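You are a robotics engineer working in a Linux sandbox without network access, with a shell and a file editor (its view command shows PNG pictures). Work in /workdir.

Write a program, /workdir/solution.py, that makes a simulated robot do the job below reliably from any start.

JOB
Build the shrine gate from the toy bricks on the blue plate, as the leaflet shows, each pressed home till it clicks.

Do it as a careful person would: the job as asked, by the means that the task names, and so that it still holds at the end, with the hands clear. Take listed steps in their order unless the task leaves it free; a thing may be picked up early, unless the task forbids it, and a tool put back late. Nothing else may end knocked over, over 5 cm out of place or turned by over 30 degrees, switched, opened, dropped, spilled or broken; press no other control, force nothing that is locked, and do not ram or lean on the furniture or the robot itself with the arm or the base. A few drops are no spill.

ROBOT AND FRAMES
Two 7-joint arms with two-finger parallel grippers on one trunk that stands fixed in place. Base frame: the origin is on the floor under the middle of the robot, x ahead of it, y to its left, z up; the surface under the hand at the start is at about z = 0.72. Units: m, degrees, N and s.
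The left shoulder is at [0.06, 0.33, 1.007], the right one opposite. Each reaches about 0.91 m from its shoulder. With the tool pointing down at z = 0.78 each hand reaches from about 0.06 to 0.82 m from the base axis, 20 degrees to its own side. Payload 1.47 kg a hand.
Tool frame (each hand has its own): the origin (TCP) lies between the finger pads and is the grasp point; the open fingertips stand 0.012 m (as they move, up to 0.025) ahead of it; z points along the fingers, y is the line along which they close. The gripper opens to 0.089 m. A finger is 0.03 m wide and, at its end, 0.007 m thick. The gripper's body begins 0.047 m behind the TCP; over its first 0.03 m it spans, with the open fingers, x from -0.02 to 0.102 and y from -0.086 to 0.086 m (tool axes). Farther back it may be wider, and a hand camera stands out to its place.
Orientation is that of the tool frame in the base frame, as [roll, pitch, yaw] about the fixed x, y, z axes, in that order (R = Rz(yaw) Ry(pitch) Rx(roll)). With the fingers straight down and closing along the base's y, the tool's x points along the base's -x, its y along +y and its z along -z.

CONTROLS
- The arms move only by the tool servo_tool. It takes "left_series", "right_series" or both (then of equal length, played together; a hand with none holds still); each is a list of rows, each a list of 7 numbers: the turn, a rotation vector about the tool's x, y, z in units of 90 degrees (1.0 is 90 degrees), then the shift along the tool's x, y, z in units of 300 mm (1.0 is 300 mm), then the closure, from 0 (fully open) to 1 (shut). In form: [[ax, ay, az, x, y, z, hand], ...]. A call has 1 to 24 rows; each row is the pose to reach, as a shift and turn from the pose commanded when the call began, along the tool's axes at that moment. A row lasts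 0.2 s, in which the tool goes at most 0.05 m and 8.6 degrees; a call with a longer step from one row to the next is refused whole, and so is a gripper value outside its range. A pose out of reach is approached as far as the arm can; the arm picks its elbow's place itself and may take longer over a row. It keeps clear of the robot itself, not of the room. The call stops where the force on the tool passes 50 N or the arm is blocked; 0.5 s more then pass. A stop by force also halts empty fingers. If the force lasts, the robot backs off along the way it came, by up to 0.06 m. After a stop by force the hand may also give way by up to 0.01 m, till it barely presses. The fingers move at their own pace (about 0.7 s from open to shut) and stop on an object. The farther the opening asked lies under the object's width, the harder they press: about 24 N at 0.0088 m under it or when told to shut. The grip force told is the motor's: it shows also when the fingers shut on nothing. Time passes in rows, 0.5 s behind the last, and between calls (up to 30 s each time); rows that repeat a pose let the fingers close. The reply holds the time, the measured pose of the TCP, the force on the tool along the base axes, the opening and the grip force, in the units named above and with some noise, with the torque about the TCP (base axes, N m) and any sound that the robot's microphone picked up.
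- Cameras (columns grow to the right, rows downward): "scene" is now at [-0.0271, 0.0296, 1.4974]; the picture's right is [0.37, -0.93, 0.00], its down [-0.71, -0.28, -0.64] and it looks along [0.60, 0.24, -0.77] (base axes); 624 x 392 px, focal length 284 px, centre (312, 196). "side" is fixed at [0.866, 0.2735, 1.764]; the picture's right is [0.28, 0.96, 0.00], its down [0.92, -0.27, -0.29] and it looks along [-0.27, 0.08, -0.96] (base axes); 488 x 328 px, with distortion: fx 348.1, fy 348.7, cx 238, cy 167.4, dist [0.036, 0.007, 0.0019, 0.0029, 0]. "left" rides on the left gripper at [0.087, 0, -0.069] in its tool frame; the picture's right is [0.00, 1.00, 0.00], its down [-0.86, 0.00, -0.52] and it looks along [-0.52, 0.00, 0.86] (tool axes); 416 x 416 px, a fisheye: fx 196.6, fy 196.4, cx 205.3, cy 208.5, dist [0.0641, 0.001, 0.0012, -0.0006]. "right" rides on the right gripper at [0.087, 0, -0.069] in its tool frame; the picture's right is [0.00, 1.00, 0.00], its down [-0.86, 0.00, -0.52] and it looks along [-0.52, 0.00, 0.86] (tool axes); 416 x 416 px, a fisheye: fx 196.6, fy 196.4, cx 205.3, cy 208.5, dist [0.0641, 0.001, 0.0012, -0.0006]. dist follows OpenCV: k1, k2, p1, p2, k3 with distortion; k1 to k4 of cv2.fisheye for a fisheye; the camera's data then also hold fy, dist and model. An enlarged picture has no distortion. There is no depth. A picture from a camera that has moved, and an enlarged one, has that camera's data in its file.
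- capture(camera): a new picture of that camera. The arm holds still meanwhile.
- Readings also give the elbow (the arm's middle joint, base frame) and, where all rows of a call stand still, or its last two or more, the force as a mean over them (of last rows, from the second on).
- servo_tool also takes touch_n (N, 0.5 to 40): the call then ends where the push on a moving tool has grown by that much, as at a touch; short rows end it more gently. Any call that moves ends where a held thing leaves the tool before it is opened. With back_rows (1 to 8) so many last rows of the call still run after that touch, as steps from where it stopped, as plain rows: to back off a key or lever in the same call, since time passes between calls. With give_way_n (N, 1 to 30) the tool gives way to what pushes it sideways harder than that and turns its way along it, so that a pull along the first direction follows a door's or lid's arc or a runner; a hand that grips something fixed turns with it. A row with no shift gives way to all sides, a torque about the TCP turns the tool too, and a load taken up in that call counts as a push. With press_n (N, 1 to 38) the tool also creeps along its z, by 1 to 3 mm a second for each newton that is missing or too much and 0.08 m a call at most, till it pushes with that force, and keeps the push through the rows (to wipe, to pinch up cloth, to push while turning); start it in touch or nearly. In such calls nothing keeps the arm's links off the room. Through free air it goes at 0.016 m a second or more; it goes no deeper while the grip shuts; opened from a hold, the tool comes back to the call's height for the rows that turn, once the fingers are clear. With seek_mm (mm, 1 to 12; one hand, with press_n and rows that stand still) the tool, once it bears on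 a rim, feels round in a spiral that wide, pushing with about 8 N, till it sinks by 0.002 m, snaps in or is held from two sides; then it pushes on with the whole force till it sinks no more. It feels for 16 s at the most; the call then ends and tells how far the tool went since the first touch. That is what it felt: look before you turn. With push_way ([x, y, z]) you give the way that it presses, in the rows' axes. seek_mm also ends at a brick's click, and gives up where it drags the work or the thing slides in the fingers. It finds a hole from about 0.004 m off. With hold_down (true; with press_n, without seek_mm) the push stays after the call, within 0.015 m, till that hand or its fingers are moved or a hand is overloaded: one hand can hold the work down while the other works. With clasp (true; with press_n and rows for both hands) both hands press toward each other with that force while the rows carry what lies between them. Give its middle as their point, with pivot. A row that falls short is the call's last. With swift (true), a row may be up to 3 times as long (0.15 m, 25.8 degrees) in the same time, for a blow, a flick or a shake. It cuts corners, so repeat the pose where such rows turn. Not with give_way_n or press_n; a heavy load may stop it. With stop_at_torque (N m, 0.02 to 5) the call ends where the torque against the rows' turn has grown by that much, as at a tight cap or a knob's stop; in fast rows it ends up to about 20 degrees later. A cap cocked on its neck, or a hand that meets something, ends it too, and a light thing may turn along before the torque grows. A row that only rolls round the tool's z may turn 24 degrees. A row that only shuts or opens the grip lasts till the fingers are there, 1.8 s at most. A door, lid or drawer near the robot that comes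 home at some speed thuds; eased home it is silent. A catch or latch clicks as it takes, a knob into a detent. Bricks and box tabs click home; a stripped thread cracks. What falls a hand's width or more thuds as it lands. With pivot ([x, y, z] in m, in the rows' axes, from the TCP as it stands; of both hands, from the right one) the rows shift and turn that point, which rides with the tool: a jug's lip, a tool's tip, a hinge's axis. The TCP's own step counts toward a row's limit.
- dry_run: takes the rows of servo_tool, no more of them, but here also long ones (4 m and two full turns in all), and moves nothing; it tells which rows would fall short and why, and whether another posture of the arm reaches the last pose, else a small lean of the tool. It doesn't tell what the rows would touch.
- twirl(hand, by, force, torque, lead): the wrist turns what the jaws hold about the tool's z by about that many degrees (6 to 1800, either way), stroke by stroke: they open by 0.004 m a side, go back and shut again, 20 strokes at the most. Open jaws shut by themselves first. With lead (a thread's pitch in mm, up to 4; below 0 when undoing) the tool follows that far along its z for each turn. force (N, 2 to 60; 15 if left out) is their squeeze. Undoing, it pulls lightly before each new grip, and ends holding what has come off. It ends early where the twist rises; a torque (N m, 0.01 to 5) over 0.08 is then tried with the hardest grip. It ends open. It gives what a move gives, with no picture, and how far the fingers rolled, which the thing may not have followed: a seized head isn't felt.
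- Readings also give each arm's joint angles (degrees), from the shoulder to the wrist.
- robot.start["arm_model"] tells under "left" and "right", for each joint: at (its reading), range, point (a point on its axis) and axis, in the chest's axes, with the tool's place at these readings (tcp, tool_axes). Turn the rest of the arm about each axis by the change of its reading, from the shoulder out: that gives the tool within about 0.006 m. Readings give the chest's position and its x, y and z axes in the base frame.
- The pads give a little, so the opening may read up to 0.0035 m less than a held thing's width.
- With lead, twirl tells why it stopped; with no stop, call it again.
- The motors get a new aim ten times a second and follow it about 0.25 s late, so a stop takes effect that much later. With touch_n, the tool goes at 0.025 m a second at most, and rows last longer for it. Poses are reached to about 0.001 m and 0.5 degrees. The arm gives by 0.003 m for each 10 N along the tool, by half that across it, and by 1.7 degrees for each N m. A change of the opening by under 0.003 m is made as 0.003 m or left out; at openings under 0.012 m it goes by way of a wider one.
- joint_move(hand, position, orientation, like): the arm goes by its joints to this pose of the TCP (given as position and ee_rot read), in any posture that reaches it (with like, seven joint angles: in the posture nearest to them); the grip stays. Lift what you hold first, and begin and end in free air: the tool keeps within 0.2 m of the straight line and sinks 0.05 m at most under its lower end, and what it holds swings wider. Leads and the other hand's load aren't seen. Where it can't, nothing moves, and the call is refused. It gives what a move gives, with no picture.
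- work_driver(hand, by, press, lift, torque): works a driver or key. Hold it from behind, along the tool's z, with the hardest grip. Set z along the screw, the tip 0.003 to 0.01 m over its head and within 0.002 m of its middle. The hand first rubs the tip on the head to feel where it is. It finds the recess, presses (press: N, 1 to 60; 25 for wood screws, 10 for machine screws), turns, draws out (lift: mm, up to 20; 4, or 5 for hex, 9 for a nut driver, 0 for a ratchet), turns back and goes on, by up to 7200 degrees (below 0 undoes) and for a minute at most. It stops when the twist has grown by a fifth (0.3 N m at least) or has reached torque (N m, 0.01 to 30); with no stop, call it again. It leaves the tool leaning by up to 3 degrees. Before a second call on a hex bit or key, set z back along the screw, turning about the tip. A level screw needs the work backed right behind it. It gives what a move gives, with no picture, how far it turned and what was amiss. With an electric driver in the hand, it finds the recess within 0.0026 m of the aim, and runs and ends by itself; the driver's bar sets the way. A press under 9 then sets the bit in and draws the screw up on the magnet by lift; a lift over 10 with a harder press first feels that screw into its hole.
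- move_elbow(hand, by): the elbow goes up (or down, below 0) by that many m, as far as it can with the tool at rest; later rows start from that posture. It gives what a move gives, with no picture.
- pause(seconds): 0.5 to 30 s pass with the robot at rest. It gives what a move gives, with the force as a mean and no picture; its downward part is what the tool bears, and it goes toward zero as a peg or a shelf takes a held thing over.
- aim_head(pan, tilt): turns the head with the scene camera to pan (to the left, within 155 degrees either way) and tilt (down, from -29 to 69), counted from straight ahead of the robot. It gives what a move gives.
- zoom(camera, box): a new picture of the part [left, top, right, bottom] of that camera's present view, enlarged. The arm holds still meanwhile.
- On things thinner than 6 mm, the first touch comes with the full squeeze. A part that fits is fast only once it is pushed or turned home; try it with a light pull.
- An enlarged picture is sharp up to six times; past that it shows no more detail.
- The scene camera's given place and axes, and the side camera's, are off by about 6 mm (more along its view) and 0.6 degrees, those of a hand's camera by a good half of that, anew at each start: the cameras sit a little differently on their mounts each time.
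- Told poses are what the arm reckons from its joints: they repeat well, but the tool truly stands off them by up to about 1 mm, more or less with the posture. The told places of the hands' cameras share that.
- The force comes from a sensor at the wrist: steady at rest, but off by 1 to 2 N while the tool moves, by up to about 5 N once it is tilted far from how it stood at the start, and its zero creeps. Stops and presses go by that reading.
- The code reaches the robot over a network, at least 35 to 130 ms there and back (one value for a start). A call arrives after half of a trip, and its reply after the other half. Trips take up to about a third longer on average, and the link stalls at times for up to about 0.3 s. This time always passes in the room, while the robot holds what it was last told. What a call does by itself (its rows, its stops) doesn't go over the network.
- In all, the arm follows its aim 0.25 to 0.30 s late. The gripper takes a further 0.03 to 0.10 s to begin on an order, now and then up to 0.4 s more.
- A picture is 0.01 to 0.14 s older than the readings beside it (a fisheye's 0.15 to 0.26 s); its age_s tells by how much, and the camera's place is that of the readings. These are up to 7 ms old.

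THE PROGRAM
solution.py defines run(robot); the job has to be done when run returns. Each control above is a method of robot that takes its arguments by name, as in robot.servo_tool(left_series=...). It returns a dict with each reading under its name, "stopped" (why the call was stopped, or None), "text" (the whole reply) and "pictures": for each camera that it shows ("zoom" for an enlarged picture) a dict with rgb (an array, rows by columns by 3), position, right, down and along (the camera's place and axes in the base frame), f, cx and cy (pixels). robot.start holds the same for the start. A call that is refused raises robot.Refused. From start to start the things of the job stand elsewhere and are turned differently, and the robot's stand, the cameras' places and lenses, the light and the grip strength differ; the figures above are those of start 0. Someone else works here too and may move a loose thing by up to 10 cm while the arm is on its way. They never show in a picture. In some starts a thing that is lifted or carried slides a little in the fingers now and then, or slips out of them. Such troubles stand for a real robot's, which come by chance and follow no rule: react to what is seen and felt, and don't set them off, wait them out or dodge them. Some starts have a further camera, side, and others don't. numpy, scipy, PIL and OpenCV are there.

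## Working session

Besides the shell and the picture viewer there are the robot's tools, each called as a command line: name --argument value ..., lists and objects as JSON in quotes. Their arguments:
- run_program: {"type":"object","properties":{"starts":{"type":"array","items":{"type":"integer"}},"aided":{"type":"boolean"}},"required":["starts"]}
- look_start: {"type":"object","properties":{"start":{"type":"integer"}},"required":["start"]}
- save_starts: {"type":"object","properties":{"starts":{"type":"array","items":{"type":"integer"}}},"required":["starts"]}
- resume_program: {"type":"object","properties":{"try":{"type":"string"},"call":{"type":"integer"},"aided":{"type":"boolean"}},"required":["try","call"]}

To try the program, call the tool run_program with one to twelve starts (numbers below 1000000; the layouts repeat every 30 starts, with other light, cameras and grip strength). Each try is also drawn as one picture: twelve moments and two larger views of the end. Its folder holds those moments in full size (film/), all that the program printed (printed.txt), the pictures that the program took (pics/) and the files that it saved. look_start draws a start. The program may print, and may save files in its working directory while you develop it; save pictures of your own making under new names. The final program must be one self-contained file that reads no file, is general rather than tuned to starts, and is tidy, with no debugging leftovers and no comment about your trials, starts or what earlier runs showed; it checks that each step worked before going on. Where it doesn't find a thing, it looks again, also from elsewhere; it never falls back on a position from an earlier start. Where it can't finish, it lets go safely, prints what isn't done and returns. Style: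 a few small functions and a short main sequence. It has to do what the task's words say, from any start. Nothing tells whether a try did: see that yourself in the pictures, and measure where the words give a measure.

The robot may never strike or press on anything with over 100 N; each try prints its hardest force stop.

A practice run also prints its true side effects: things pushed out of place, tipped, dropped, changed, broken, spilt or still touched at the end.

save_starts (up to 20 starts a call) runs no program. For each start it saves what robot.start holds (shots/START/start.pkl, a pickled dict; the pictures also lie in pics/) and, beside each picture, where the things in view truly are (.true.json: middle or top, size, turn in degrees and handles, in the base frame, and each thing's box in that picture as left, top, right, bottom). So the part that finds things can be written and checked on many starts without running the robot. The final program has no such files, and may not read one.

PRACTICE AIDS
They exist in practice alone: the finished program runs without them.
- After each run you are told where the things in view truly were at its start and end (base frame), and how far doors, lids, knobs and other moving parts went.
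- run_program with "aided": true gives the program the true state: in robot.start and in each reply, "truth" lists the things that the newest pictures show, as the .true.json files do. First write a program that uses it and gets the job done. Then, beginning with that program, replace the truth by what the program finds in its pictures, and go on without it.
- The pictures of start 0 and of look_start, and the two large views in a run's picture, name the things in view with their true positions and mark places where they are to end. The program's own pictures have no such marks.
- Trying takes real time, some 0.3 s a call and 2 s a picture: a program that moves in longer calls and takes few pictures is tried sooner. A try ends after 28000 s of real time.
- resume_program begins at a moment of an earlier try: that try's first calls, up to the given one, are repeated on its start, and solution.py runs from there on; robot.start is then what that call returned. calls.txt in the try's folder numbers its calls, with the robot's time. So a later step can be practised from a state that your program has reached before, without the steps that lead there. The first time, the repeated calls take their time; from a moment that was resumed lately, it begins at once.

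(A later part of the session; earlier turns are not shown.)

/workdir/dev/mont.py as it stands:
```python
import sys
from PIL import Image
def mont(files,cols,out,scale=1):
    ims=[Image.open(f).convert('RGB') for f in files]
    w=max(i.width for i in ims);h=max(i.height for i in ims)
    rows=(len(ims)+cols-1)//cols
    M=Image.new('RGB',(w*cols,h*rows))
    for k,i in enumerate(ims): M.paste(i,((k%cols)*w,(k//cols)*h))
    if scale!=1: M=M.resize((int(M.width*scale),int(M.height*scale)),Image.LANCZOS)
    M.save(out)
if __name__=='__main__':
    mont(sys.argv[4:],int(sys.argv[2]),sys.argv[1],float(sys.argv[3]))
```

View /workdir/dev/m1.png

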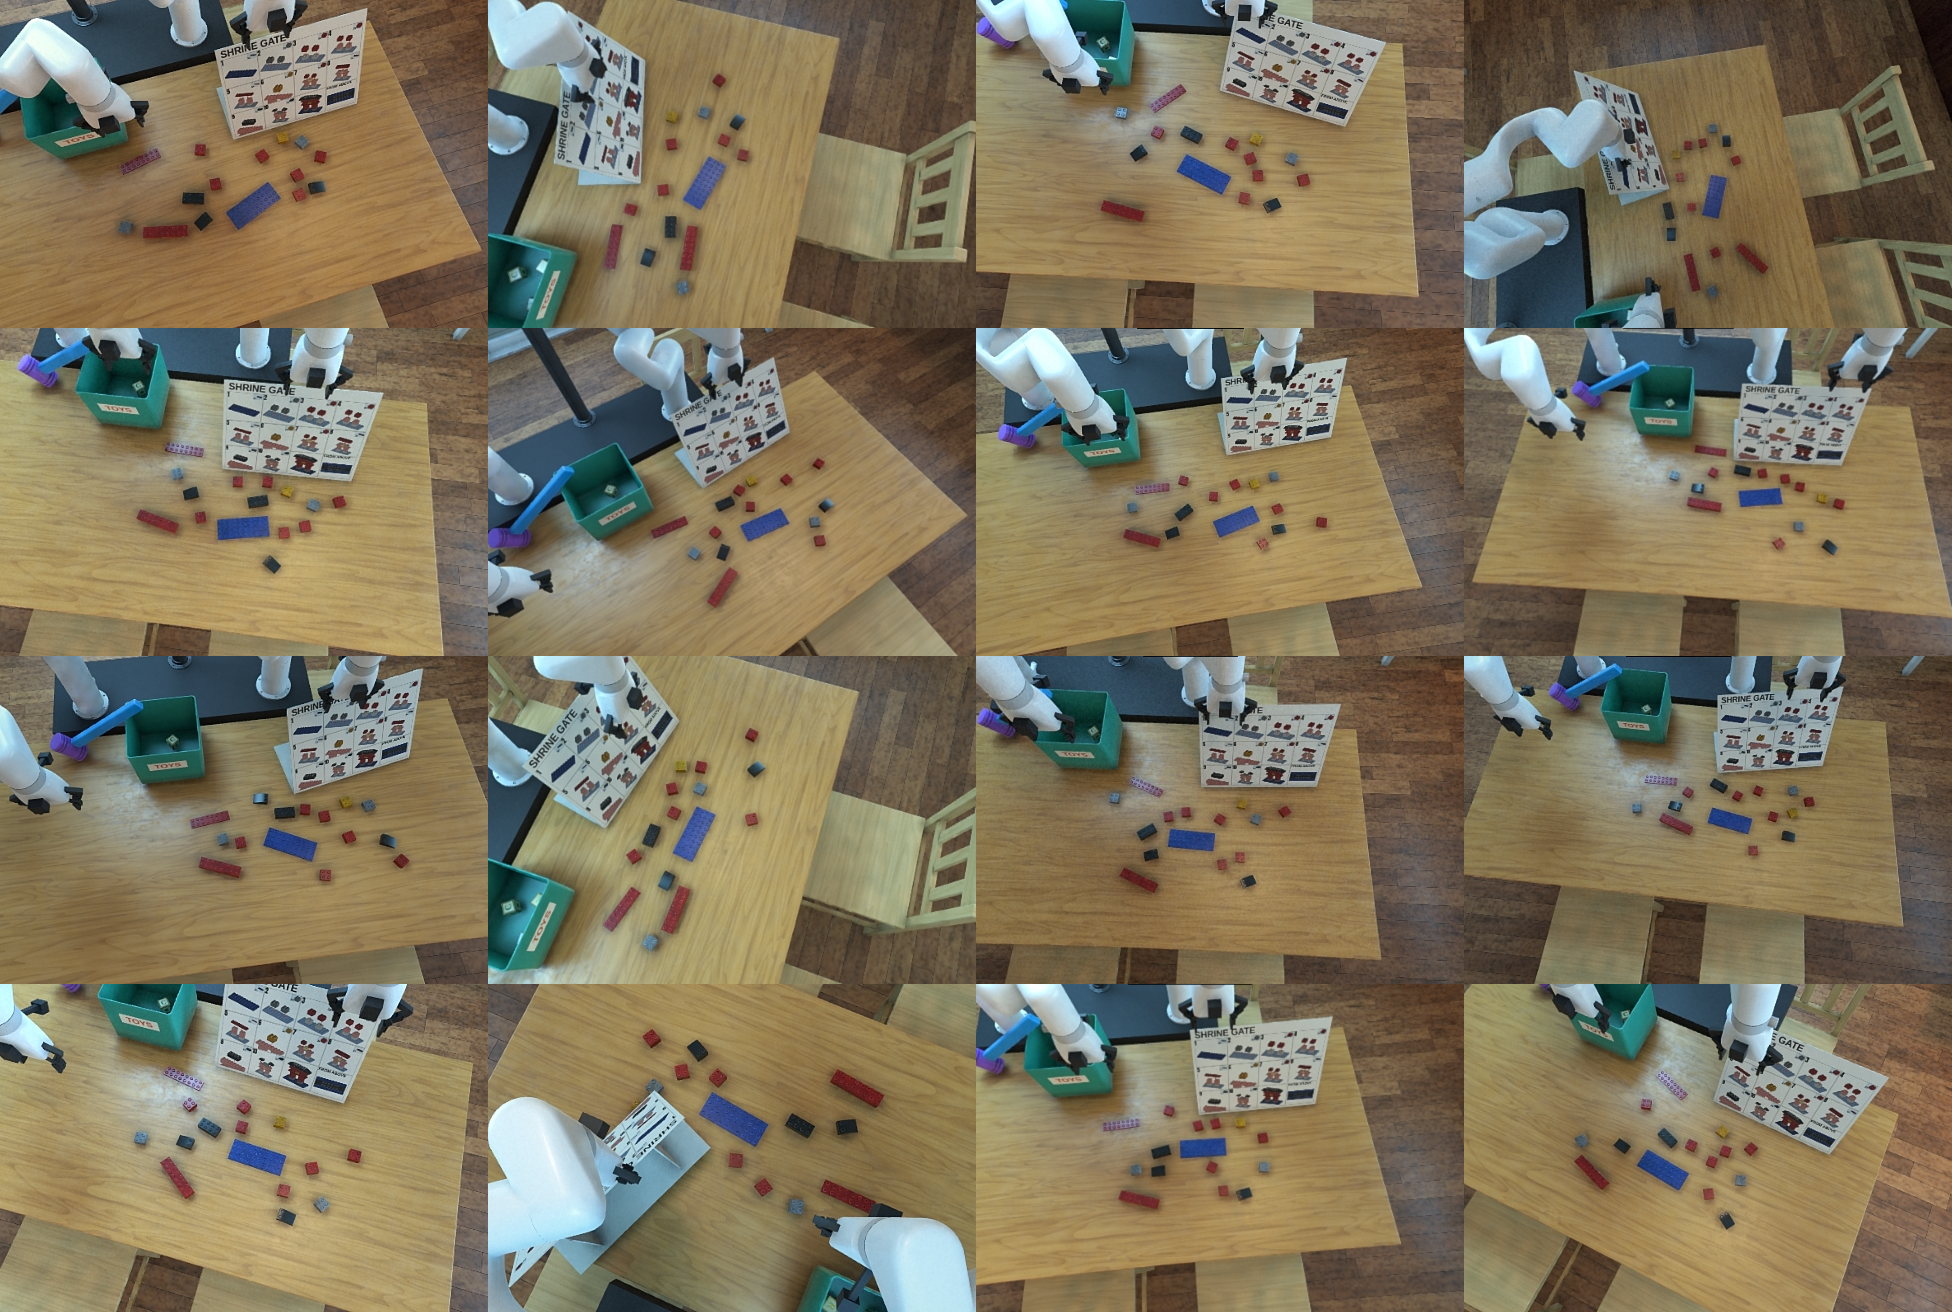

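```bash
cd /workdir; cat shots/15/pics/*.true.json | tr '{' '\n' | grep -i leaflet; cat shots/4/pics/000_side.true.json | tr '{' '\n' | grep -i leaflet;  cat shots/4/pics/000_side.json; cat > solution.py <<'E'
import numpy as np
from PIL import Image
def run(robot):
    r=robot.servo_tool(left_series=[[0,0,0,0,0,-0.1,0],[0,0,0,0,0,-0.2,0]])
    print(r['text'], list(r['pictures']))
    k=0
    for box in ([220,45,390,160],[222,55,304,110],[300,55,386,112],[222,100,304,155],[296,104,378,159]):
        r=robot.zoom(camera='side',box=box)
        print(r['text'], {a:(b if a!='rgb' else b.shape) for a,b in r['pictures']['zoom'].items()})
        k+=1
    r=robot.capture(camera='left')
    print(r['text'], r.keys())
    r=robot.zoom(camera='left',box=[108,108,308,308])
    print(r['text'], {a:(b if a!='rgb' else b.shape) for a,b in r['pictures']['zoom'].items()})
E
```

```text
"name": "leaflet", "centre": [0.37, 0.546, 0.866], "size": [0.42, 0.193, 0.265], "yaw": 158.0, "tilt": 4, "foot_top_z": [0.719, 1.013], "box": [135, -31, 361, 309]}, 
"name": "leaflet", "centre": [0.37, 0.546, 0.866], "size": [0.42, 0.193, 0.265], "yaw": 158.0, "tilt": 4, "foot_top_z": [0.719, 1.013], "box": [301, -3, 443, 298]}, 
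"name": "leaflet", "centre": [0.37, 0.546, 0.866], "size": [0.42, 0.193, 0.265], "yaw": 158.0, "tilt": 4, "foot_top_z": [0.719, 1.013], "box": [155, 130, 257, 240]}, 
"name": "leaflet", "centre": [0.37, 0.546, 0.866], "size": [0.42, 0.193, 0.265], "yaw": 158.0, "tilt": 4, "foot_top_z": [0.719, 1.013], "box": [20, 106, 222, 303]}, 
"name": "leaflet", "centre": [0.411, 0.485, 0.853], "size": [0.42, 0.193, 0.265], "yaw": 91.0, "tilt": 0, "foot_top_z": [0.72, 0.985], "box": [222, 50, 384, 153]}]}
{"position": [0.9242, 0.38, 1.7554], "right": [-0.1213, 0.9926, 0.0], "down": [0.9446, 0.1154, -0.3072], "along": [-0.3049, -0.0373, -0.9517], "f": 337.4, "cx": 238.0, "cy": 167.4, "fy": 337.9, "dist": [0.036, 0.007, 0.0019, 0.0029, 0], "model": "radial", "age_s": 0.088}
```

run_program --starts '[4]' --aided true

```text
start 4: the program ran to its end; ended at 2 s after 8 calls; force stops 0; side effects: none; picture: runs/003_start4/film.png
truly, at the start (base frame, m): blue base plate middle [0.698, 0.368, 0.725], turned 101.0 degrees; grey two-by-two brick middle [0.601, 0.579, 0.732], turned -108.0 degrees; grey two-by-two brick middle [0.547, 0.134, 0.732], turned -71.0 degrees; red two-by-two brick middle [0.541, 0.429, 0.732], turned -92.0 degrees; red two-by-two brick middle [0.58, 0.659, 0.732], turned -69.0 degrees; red two-by-two brick middle [0.551, 0.333, 0.732], turned -85.0 degrees; red two-by-two brick middle [0.682, 0.233, 0.732], turned -72.0 degrees; red two-by-eight building plate middle [0.455, 0.141, 0.725], turned -93.0 degrees; yellow two-by-two brick middle [0.565, 0.494, 0.732], turned -108.0 degrees; red two-by-two brick middle [0.7, 0.494, 0.732], turned -77.0 degrees; red two-by-two brick middle [0.672, 0.557, 0.732], turned 106.0 degrees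; red two-by-eight brick middle [0.71, 0.101, 0.732], turned 76.0 degrees; black two-by-four brick middle [0.61, 0.404, 0.732], turned -74.0 degrees; black two-by-three sloped brick middle [0.607, 0.189, 0.732], turned -70.0 degrees; black two-by-three sloped brick middle [0.799, 0.466, 0.732], turned 55.0 degrees; leaflet middle [0.411, 0.485, 0.853], turned 91.0 degrees
truly, at the end (base frame, m): blue base plate middle [0.698, 0.368, 0.725], turned 101.0 degrees; grey two-by-two brick middle [0.601, 0.579, 0.732], turned -108.0 degrees; grey two-by-two brick middle [0.547, 0.134, 0.732], turned -71.0 degrees; red two-by-two brick middle [0.541, 0.429, 0.732], turned -92.0 degrees; red two-by-two brick middle [0.58, 0.659, 0.732], turned -69.0 degrees; red two-by-two brick middle [0.551, 0.333, 0.732], turned -85.0 degrees; red two-by-two brick middle [0.682, 0.233, 0.732], turned -72.0 degrees; red two-by-eight building plate middle [0.455, 0.141, 0.725], turned -93.0 degrees; yellow two-by-two brick middle [0.565, 0.494, 0.732], turned -108.0 degrees; red two-by-two brick middle [0.7, 0.494, 0.732], turned -77.0 degrees; red two-by-two brick middle [0.672, 0.557, 0.732], turned 106.0 degrees; red two-by-eight brick middle [0.71, 0.101, 0.732], turned 76.0 degrees; black two-by-four brick middle [0.61, 0.404, 0.732], turned -74.0 degrees; black two-by-three sloped brick middle [0.607, 0.189, 0.732], turned -70.0 degrees; black two-by-three sloped brick middle [0.799, 0.466, 0.732], turned 55.0 degrees; toy box middle [0.29, -0.062, 0.809], turned 90.0 degrees
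e: 0.1
left_joint angles: [-44.2, -17.8, 16.6, 110.0, 5.0, 87.1, 151.5]
left_elbow: [0.041, 0.29, 1.301]
right_position: [0.3899, 0.0397, 1.0466]
right_ee_rot: [-180.0, 0.1, 179.8]
right_force: [0.0, 0.1, 0.0]
right_moment: [-0.01, -0.01, 0.0]
right_gripper_width: 0.0887
right_grip_force: 0.1
right_joint angles: [43.9, 3.0, 4.5, 100.3, -0.3, 76.6, -131.4]
right_elbow: [0.1061, -0.2801, 1.297]
left joints allow a turn about the tool's z of: [340.0, -30.0]
chest position: [0.0001, 0.0003, 1.007]
chest axes: [[1.0, 0.0, -0.0001], [0.0, 1.0, -0.0001], [0.0001, 0.0001, 1.0]]
head pan, tilt: [19.5, 49.7] []
2.86 times; it has an f, cx and cy of its own {'position': array([0.9242, 0.38  , 1.7554]), 'right': array([-0.1213,  0.9926,  0.    ]), 'down': array([ 0.9446,  0.1154, -0.3072]), 'along': array([-0.3049, -0.0373, -0.9517]), 'f': 965.2, 'cx': 54.7, 'cy': 348.5, 'age_s': 0.101, 'rgb': (327, 488, 3)}
5.96 times; it has an f, cx and cy of its own {'position': array([0.9242, 0.38  , 1.7554]), 'right': array([-0.1213,  0.9926,  0.    ]), 'down': array([ 0.9446,  0.1154, -0.3072]), 'along': array([-0.3049, -0.0373, -0.9517]), 'f': 2011.9, 'cx': 95.7, 'cy': 668.0, 'age_s': 0.077, 'rgb': (327, 488, 3)}
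5.76 times; it has an f, cx and cy of its own {'position': array([0.9242, 0.38  , 1.7554]), 'right': array([-0.1213,  0.9926,  0.    ]), 'down': array([ 0.9446,  0.1154, -0.3072]), 'along': array([-0.3049, -0.0373, -0.9517]), 'f': 1941.8, 'cx': -354.1, 'cy': 643.4, 'age_s': 0.121, 'rgb': (327, 488, 3)}
5.96 times; it has an f, cx and cy of its own {'position': array([0.9242, 0.38  , 1.7554]), 'right': array([-0.1213,  0.9926,  0.    ]), 'down': array([ 0.9446,  0.1154, -0.3072]), 'along': array([-0.3049, -0.0373, -0.9517]), 'f': 2011.0, 'cx': 95.6, 'cy': 401.2, 'age_s': 0.098, 'rgb': (327, 488, 3)}
5.98 times; it has an f, cx and cy of its own {'position': array([0.9242, 0.38  , 1.7554]), 'right': array([-0.1213,  0.9926,  0.    ]), 'down': array([ 0.9446,  0.1154, -0.3072]), 'along': array([-0.3049, -0.0373, -0.9517]), 'f': 2017.0, 'cx': -343.4, 'cy': 377.4, 'age_s': 0.075, 'rgb': (327, 488, 3)}
taken dict_keys(['stopped', 'text', 'taken', 'truth', 'pictures'])
1.78 times; it has an f, cx and cy of its own {'position': array([0.3279, 0.4861, 1.1838]), 'right': array([-1.1e-03,  1.0e+00, -1.0e-04]), 'down': array([0.8566, 0.001 , 0.516 ]), 'along': array([ 5.160e-01,  4.000e-04, -8.566e-01]), 'f': 349.2, 'cx': 201.3, 'cy': 209.0, 'age_s': 0.241, 'rgb': (416, 416, 3)}
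```

```bash
cd /workdir; ls -R runs/003_start4 | head -50; cat runs/003_start4/calls.txt; head -30 runs/003_start4/printed.txt; python3 dev/mont.py dev/m1.png 2 2 $(ls runs/003_start4/pics/*zoom*.png | sed -n 2,5p)
```

```text
runs/003_start4:
calls.txt
film
film.png
pics
printed.txt
solution.py

runs/003_start4/film:
00_0s.png
01_0s.png
02_0s.png
03_0s.png
04_0s.png
05_0s.png
06_2s.png
07_2s.png
08_2s.png
09_2s.png
10_2s.png
11_2s.png

runs/003_start4/pics:
000_left.json
000_left.png
000_right.json
000_right.png
000_scene.json
000_scene.png
000_side.json
000_side.png
002_zoom.json
002_zoom.png
003_zoom.json
003_zoom.png
004_zoom.json
004_zoom.png
005_zoom.json
005_zoom.png
006_zoom.json
006_zoom.png
007_left.json
007_left.png
008_zoom.json
008_zoom.png
1 1.1 s servo_tool
2 1.2 s zoom
3 1.3 s zoom
4 1.4 s zoom
5 1.5 s zoom
6 1.6 s zoom
7 1.8 s capture
8 1.9 s zoom
time: 1.1
left_position: [0.4146, 0.4864, 1.1143]
left_ee_rot: [-180.0, 0.0, -179.9]
left_force: [0.1, 0.3, -0.3]
left_moment: [-0.05, 0.01, -0.01]
left_gripper_width: 0.0887
left_grip_force: 0.1
left_joint angles: [-44.2, -17.8, 16.6, 110.0, 5.0, 87.1, 151.5]
left_elbow: [0.041, 0.29, 1.301]
right_position: [0.3899, 0.0397, 1.0466]
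right_ee_rot: [-180.0, 0.1, 179.8]
right_force: [0.0, 0.1, 0.0]
right_moment: [-0.01, -0.01, 0.0]
right_gripper_width: 0.0887
right_grip_force: 0.1
right_joint angles: [43.9, 3.0, 4.5, 100.3, -0.3, 76.6, -131.4]
right_elbow: [0.1061, -0.2801, 1.297]
left joints allow a turn about the tool's z of: [340.0, -30.0]
chest position: [0.0001, 0.0003, 1.007]
chest axes: [[1.0, 0.0, -0.0001], [0.0, 1.0, -0.0001], [0.0001, 0.0001, 1.0]]
head pan, tilt: [19.5, 49.7] []
2.86 times; it has an f, cx and cy of its own {'position': array([0.9242, 0.38  , 1.7554]), 'right': array([-0.1213,  0.9926,  0.    ]), 'down': array([ 0.9446,  0.1154, -0.3072]), 'along': array([-0.3049, -0.0373, -0.9517]), 'f': 965.2, 'cx': 54.7, 'cy': 348.5, 'age_s': 0.101, 'rgb': (327, 488, 3)}
5.96 times; it has an f, cx and cy of its own {'position': array([0.9242, 0.38  , 1.7554]), 'right': array([-0.1213,  0.9926,  0.    ]), 'down': array([ 0.9446,  0.1154, -0.3072]), 'along': array([-0.3049, -0.0373, -0.9517]), 'f': 2011.9, 'cx': 95.7, 'cy': 668.0, 'age_s': 0.077, 'rgb': (327, 488, 3)}
5.76 times; it has an f, cx and cy of its own {'position': array([0.9242, 0.38  , 1.7554]), 'right': array([-0.1213,  0.9926,  0.    ]), 'down': array([ 0.9446,  0.1154, -0.3072]), 'along': array([-0.3049, -0.0373, -0.9517]), 'f': 1941.8, 'cx': -354.1, 'cy': 643.4, 'age_s': 0.121, 'rgb': (327, 488, 3)}
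5.96 times; it has an f, cx and cy of its own {'position': array([0.9242, 0.38  , 1.7554]), 'right': array([-0.1213,  0.9926,  0.    ]), 'down': array([ 0.9446,  0.1154, -0.3072]), 'along': array([-0.3049, -0.0373, -0.9517]), 'f': 2011.0, 'cx': 95.6, 'cy': 401.2, 'age_s': 0.098, 'rgb': (327, 488, 3)}
5.98 times; it has an f, cx and cy of its own {'position': array([0.9242, 0.38  , 1.7554]), 'right': array([-0.1213,  0.9926,  0.    ]), 'down': array([ 0.9446,  0.1154, -0.3072]), 'along': array([-0.3049, -0.0373, -0.9517]), 'f': 2017.0, 'cx': -343.4, 'cy': 377.4, 'age_s': 0.075, 'rgb': (327, 488, 3)}
taken dict_keys(['stopped', 'text', 'taken', 'truth', 'pictures'])
1.78 times; it has an f, cx and cy of its own {'position': array([0.3279, 0.4861, 1.1838]), 'right': array([-1.1e-03,  1.0e+00, -1.0e-04]), 'down': array([0.8566, 0.001 , 0.516 ]), 'along': array([ 5.160e-01,  4.000e-04, -8.566e-01]), 'f': 349.2, 'cx': 201.3, 'cy': 209.0, 'age_s': 0.241, 'rgb': (416, 416, 3)}
```

View /workdir/dev/m1.png

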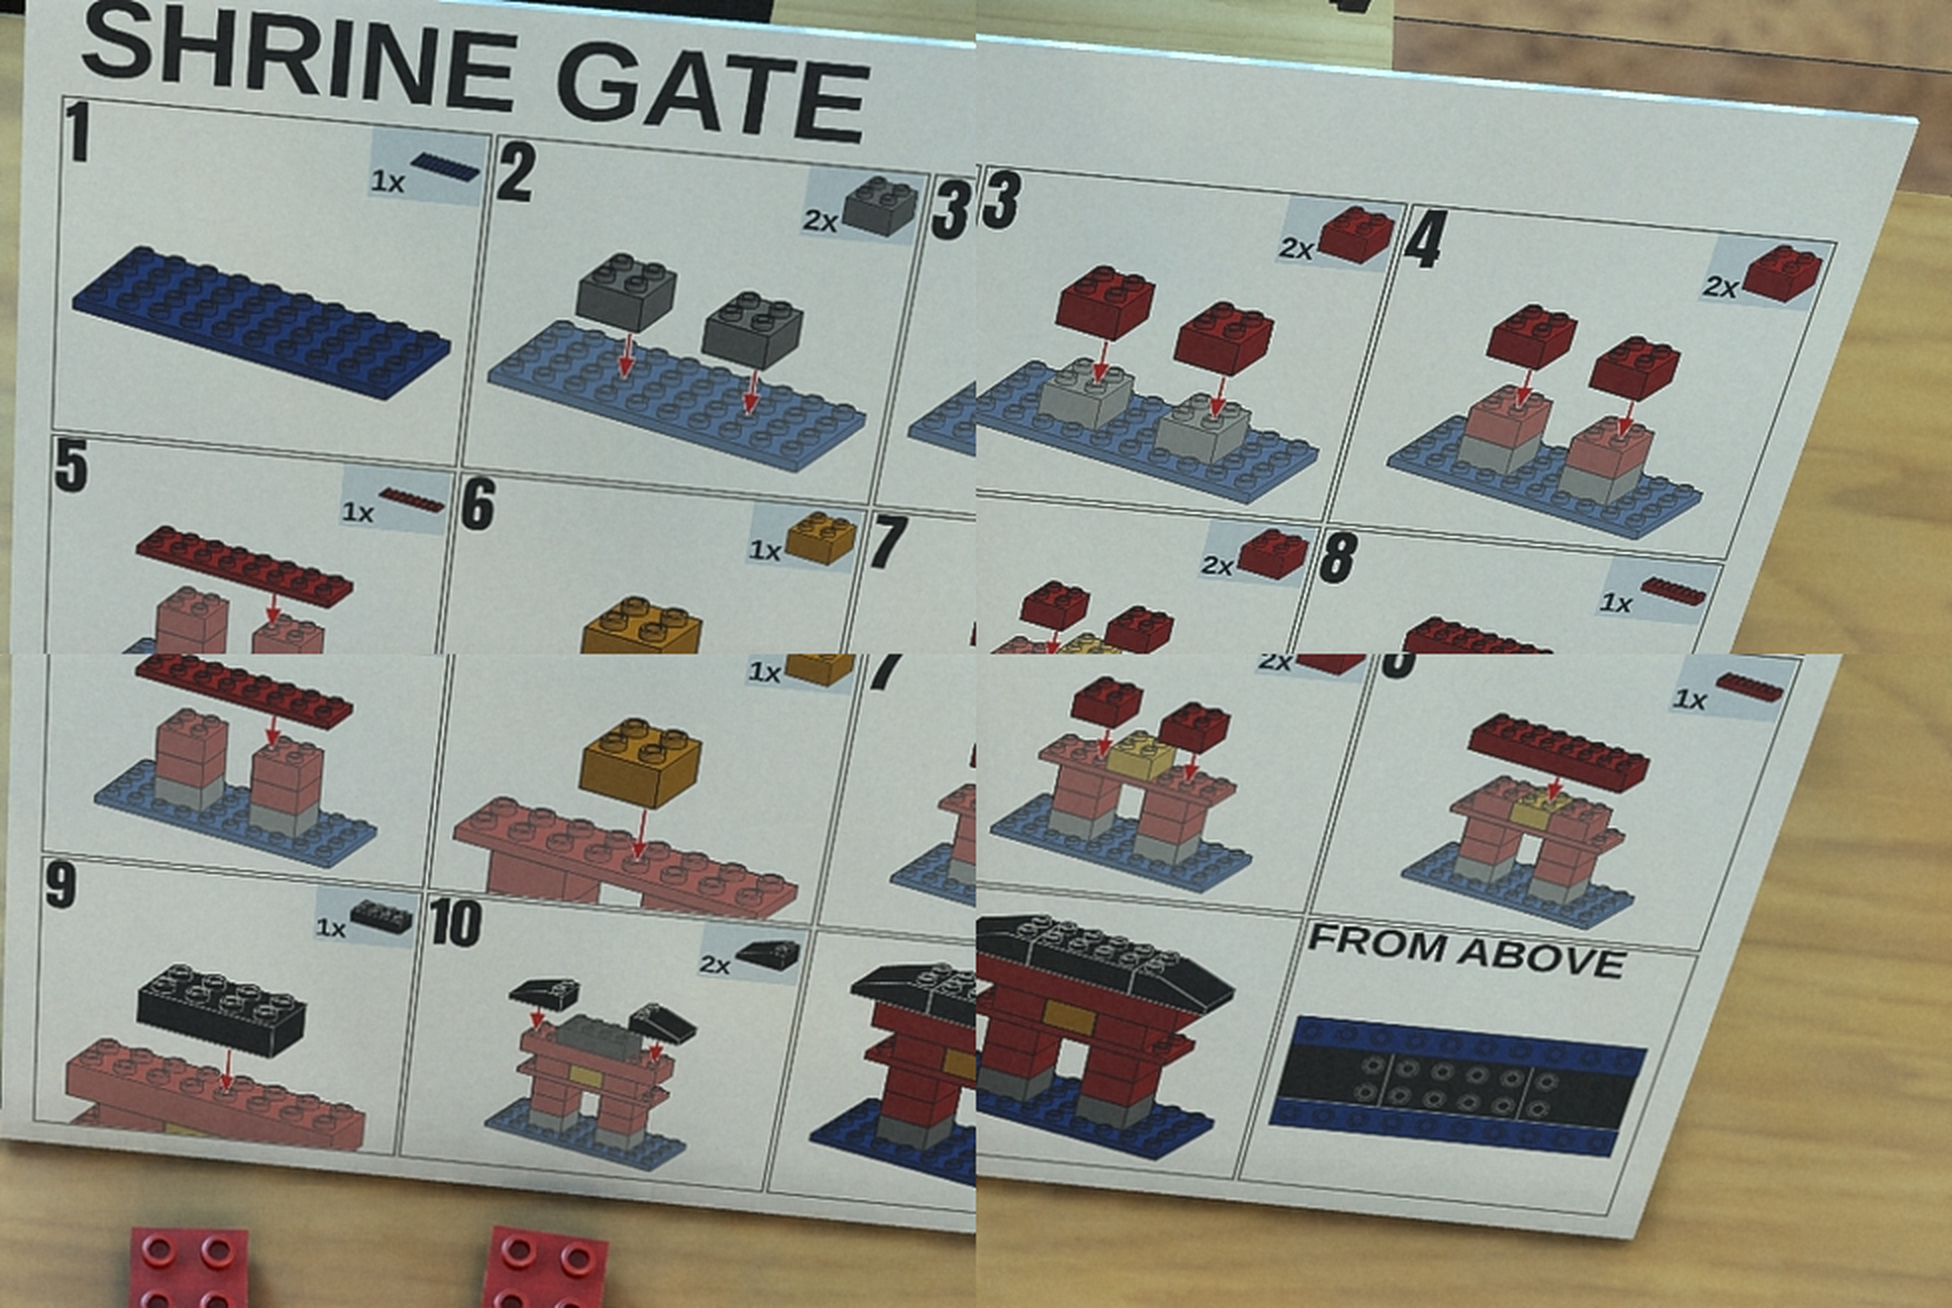

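```bash
cd /workdir; cat > dev/truth.py <<'E'
import pickle,json,glob,numpy as np
def things(i):
    th={}
    for f in glob.glob(f'/workdir/shots/{i}/pics/*.true.json'):
        for t in json.load(open(f))['things']:
            th[(t['name'],tuple(t['centre']))]=t
    return list(th.values())
E
cat > dev/lay.py <<'E'
import sys; sys.path.insert(0,'dev')
from truth import *
import cv2
col={'blue':(200,60,30),'grey':(130,130,130),'red':(30,30,220),'yellow':(0,200,230),'black':(0,0,0),'leaflet':(200,200,200),'toy':(150,150,0)}
tiles=[]
for i in range(30):
    im=np.full((330,400,3),255,np.uint8)
    P=lambda x,y:(int((0.82-y)*400),int((0.95-x)*400))
    for sy in (0.33,-0.33): cv2.circle(im,P(0.06,sy),int(0.715*400),(0,200,0),1)
    far=[]
    for t in things(i):
        c=np.array(t['centre'][:2]);a=np.radians(t['yaw']);u=np.array([np.cos(a),np.sin(a)]);v=np.array([-u[1],u[0]])
        L,W=t['size'][:2]
        pts=np.array([P(*(c+u*L/2*s+v*W/2*q)) for s,q in((1,1),(1,-1),(-1,-1),(-1,1))])
        cv2.fillPoly(im,[pts],col[t['name'].split()[0]])
        if 'slop' in t['name']: cv2.line(im,P(*c),P(*(c+u*0.04)),(255,0,255),1)
        d=np.hypot(c[0]-.06,c[1]-.33); d2=np.hypot(c[0]-.06,c[1]+.33)
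        if d>0.70: far.append((t['name'].replace('two-by-',''),round(d,3),round(d2,3)))
    print(i,far)
    cv2.putText(im,str(i),(5,20),0,0.7,(0,0,0),2)
    cv2.rectangle(im,(0,0),(399,329),(0,0,0))
    tiles.append(im)
cv2.imwrite('dev/m1.png',np.vstack([np.hstack(tiles[k:k+5]) for k in range(0,30,5)]))
E
python3 dev/lay.py | sed 's/np.float64//g'
```

```text
0 []
1 [('grey two brick', (0.719), (0.749)), ('red two brick', (0.736), (1.072)), ('black three sloped brick', (0.719), (1.124))]
2 [('red eight brick', (0.787), (0.845)), ('black three sloped brick', (0.726), (1.104))]
3 [('grey two brick', (0.709), (1.143)), ('red two brick', (0.73), (1.071)), ('red eight brick', (0.739), (0.823)), ('black three sloped brick', (0.73), (1.123))]
4 [('black three sloped brick', (0.751), (1.086))]
5 [('red two brick', (0.748), (1.08)), ('red eight brick', (0.724), (0.813))]
6 [('red two brick', (0.758), (1.21)), ('red two brick', (0.729), (1.061)), ('red eight brick', (0.703), (0.729)), ('black three sloped brick', (0.703), (1.085))]
7 [('red two brick', (0.746), (1.039)), ('black three sloped brick', (0.781), (1.17))]
8 [('red two brick', (0.755), (1.177)), ('red two brick', (0.714), (1.005)), ('red eight brick', (0.701), (0.758))]
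9 [('red two brick', (0.737), (1.198)), ('red two brick', (0.74), (1.04)), ('black three sloped brick', (0.74), (1.139))]
10 [('red eight brick', (0.748), (0.889)), ('black three sloped brick', (0.752), (1.13))]
11 [('grey two brick', (0.716), (0.701)), ('red two brick', (0.748), (1.066)), ('black three sloped brick', (0.711), (1.118))]
12 [('grey two brick', (0.738), (1.148)), ('grey two brick', (0.711), (0.74)), ('red eight brick', (0.746), (0.886)), ('black three sloped brick', (0.771), (1.119))]
13 [('black three sloped brick', (0.769), (1.172))]
14 [('red two brick', (0.737), (1.04)), ('black three sloped brick', (0.73), (1.143))]
15 [('red two brick', (0.731), (1.165)), ('red eight brick', (0.785), (0.875)), ('black three sloped brick', (0.712), (1.085))]
16 [('grey two brick', (0.739), (0.735)), ('red two brick', (0.703), (1.004)), ('red eight brick', (0.719), (0.883)), ('black three sloped brick', (0.721), (1.059))]
17 [('grey two brick', (0.703), (1.112)), ('red two brick', (0.737), (1.047)), ('red eight brick', (0.757), (0.873)), ('black three sloped brick', (0.762), (1.106))]
18 [('red eight brick', (0.747), (0.786)), ('black three sloped brick', (0.757), (1.113))]
19 [('red eight brick', (0.717), (0.838)), ('black three sloped brick', (0.728), (1.141))]
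20 [('red eight brick', (0.701), (0.732)), ('black three sloped brick', (0.705), (0.86)), ('black three sloped brick', (0.765), (1.101))]
21 [('grey two brick', (0.758), (0.75)), ('black three sloped brick', (0.759), (1.097))]
22 [('red eight brick', (0.772), (0.88)), ('black three sloped brick', (0.763), (1.097))]
23 [('grey two brick', (0.711), (1.1)), ('red two brick', (0.7), (1.153)), ('red two brick', (0.718), (1.068)), ('red eight brick', (0.715), (0.742)), ('black three sloped brick', (0.782), (1.155))]
24 [('grey two brick', (0.715), (1.127)), ('grey two brick', (0.761), (0.753)), ('red two brick', (0.734), (1.19)), ('red two brick', (0.721), (1.008))]
25 [('red eight brick', (0.716), (0.826)), ('black three sloped brick', (0.741), (1.136))]
26 [('red two brick', (0.721), (1.166)), ('red eight brick', (0.766), (0.818)), ('black three sloped brick', (0.722), (1.13))]
27 [('red eight brick', (0.761), (0.906)), ('black three sloped brick', (0.766), (1.154))]
28 [('grey two brick', (0.722), (0.759)), ('red eight brick', (0.766), (0.866)), ('black three sloped brick', (0.731), (1.137))]
29 [('grey two brick', (0.702), (1.146)), ('red two brick', (0.753), (1.033)), ('red eight brick', (0.781), (0.861)), ('black three sloped brick', (0.731), (1.077))]
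```

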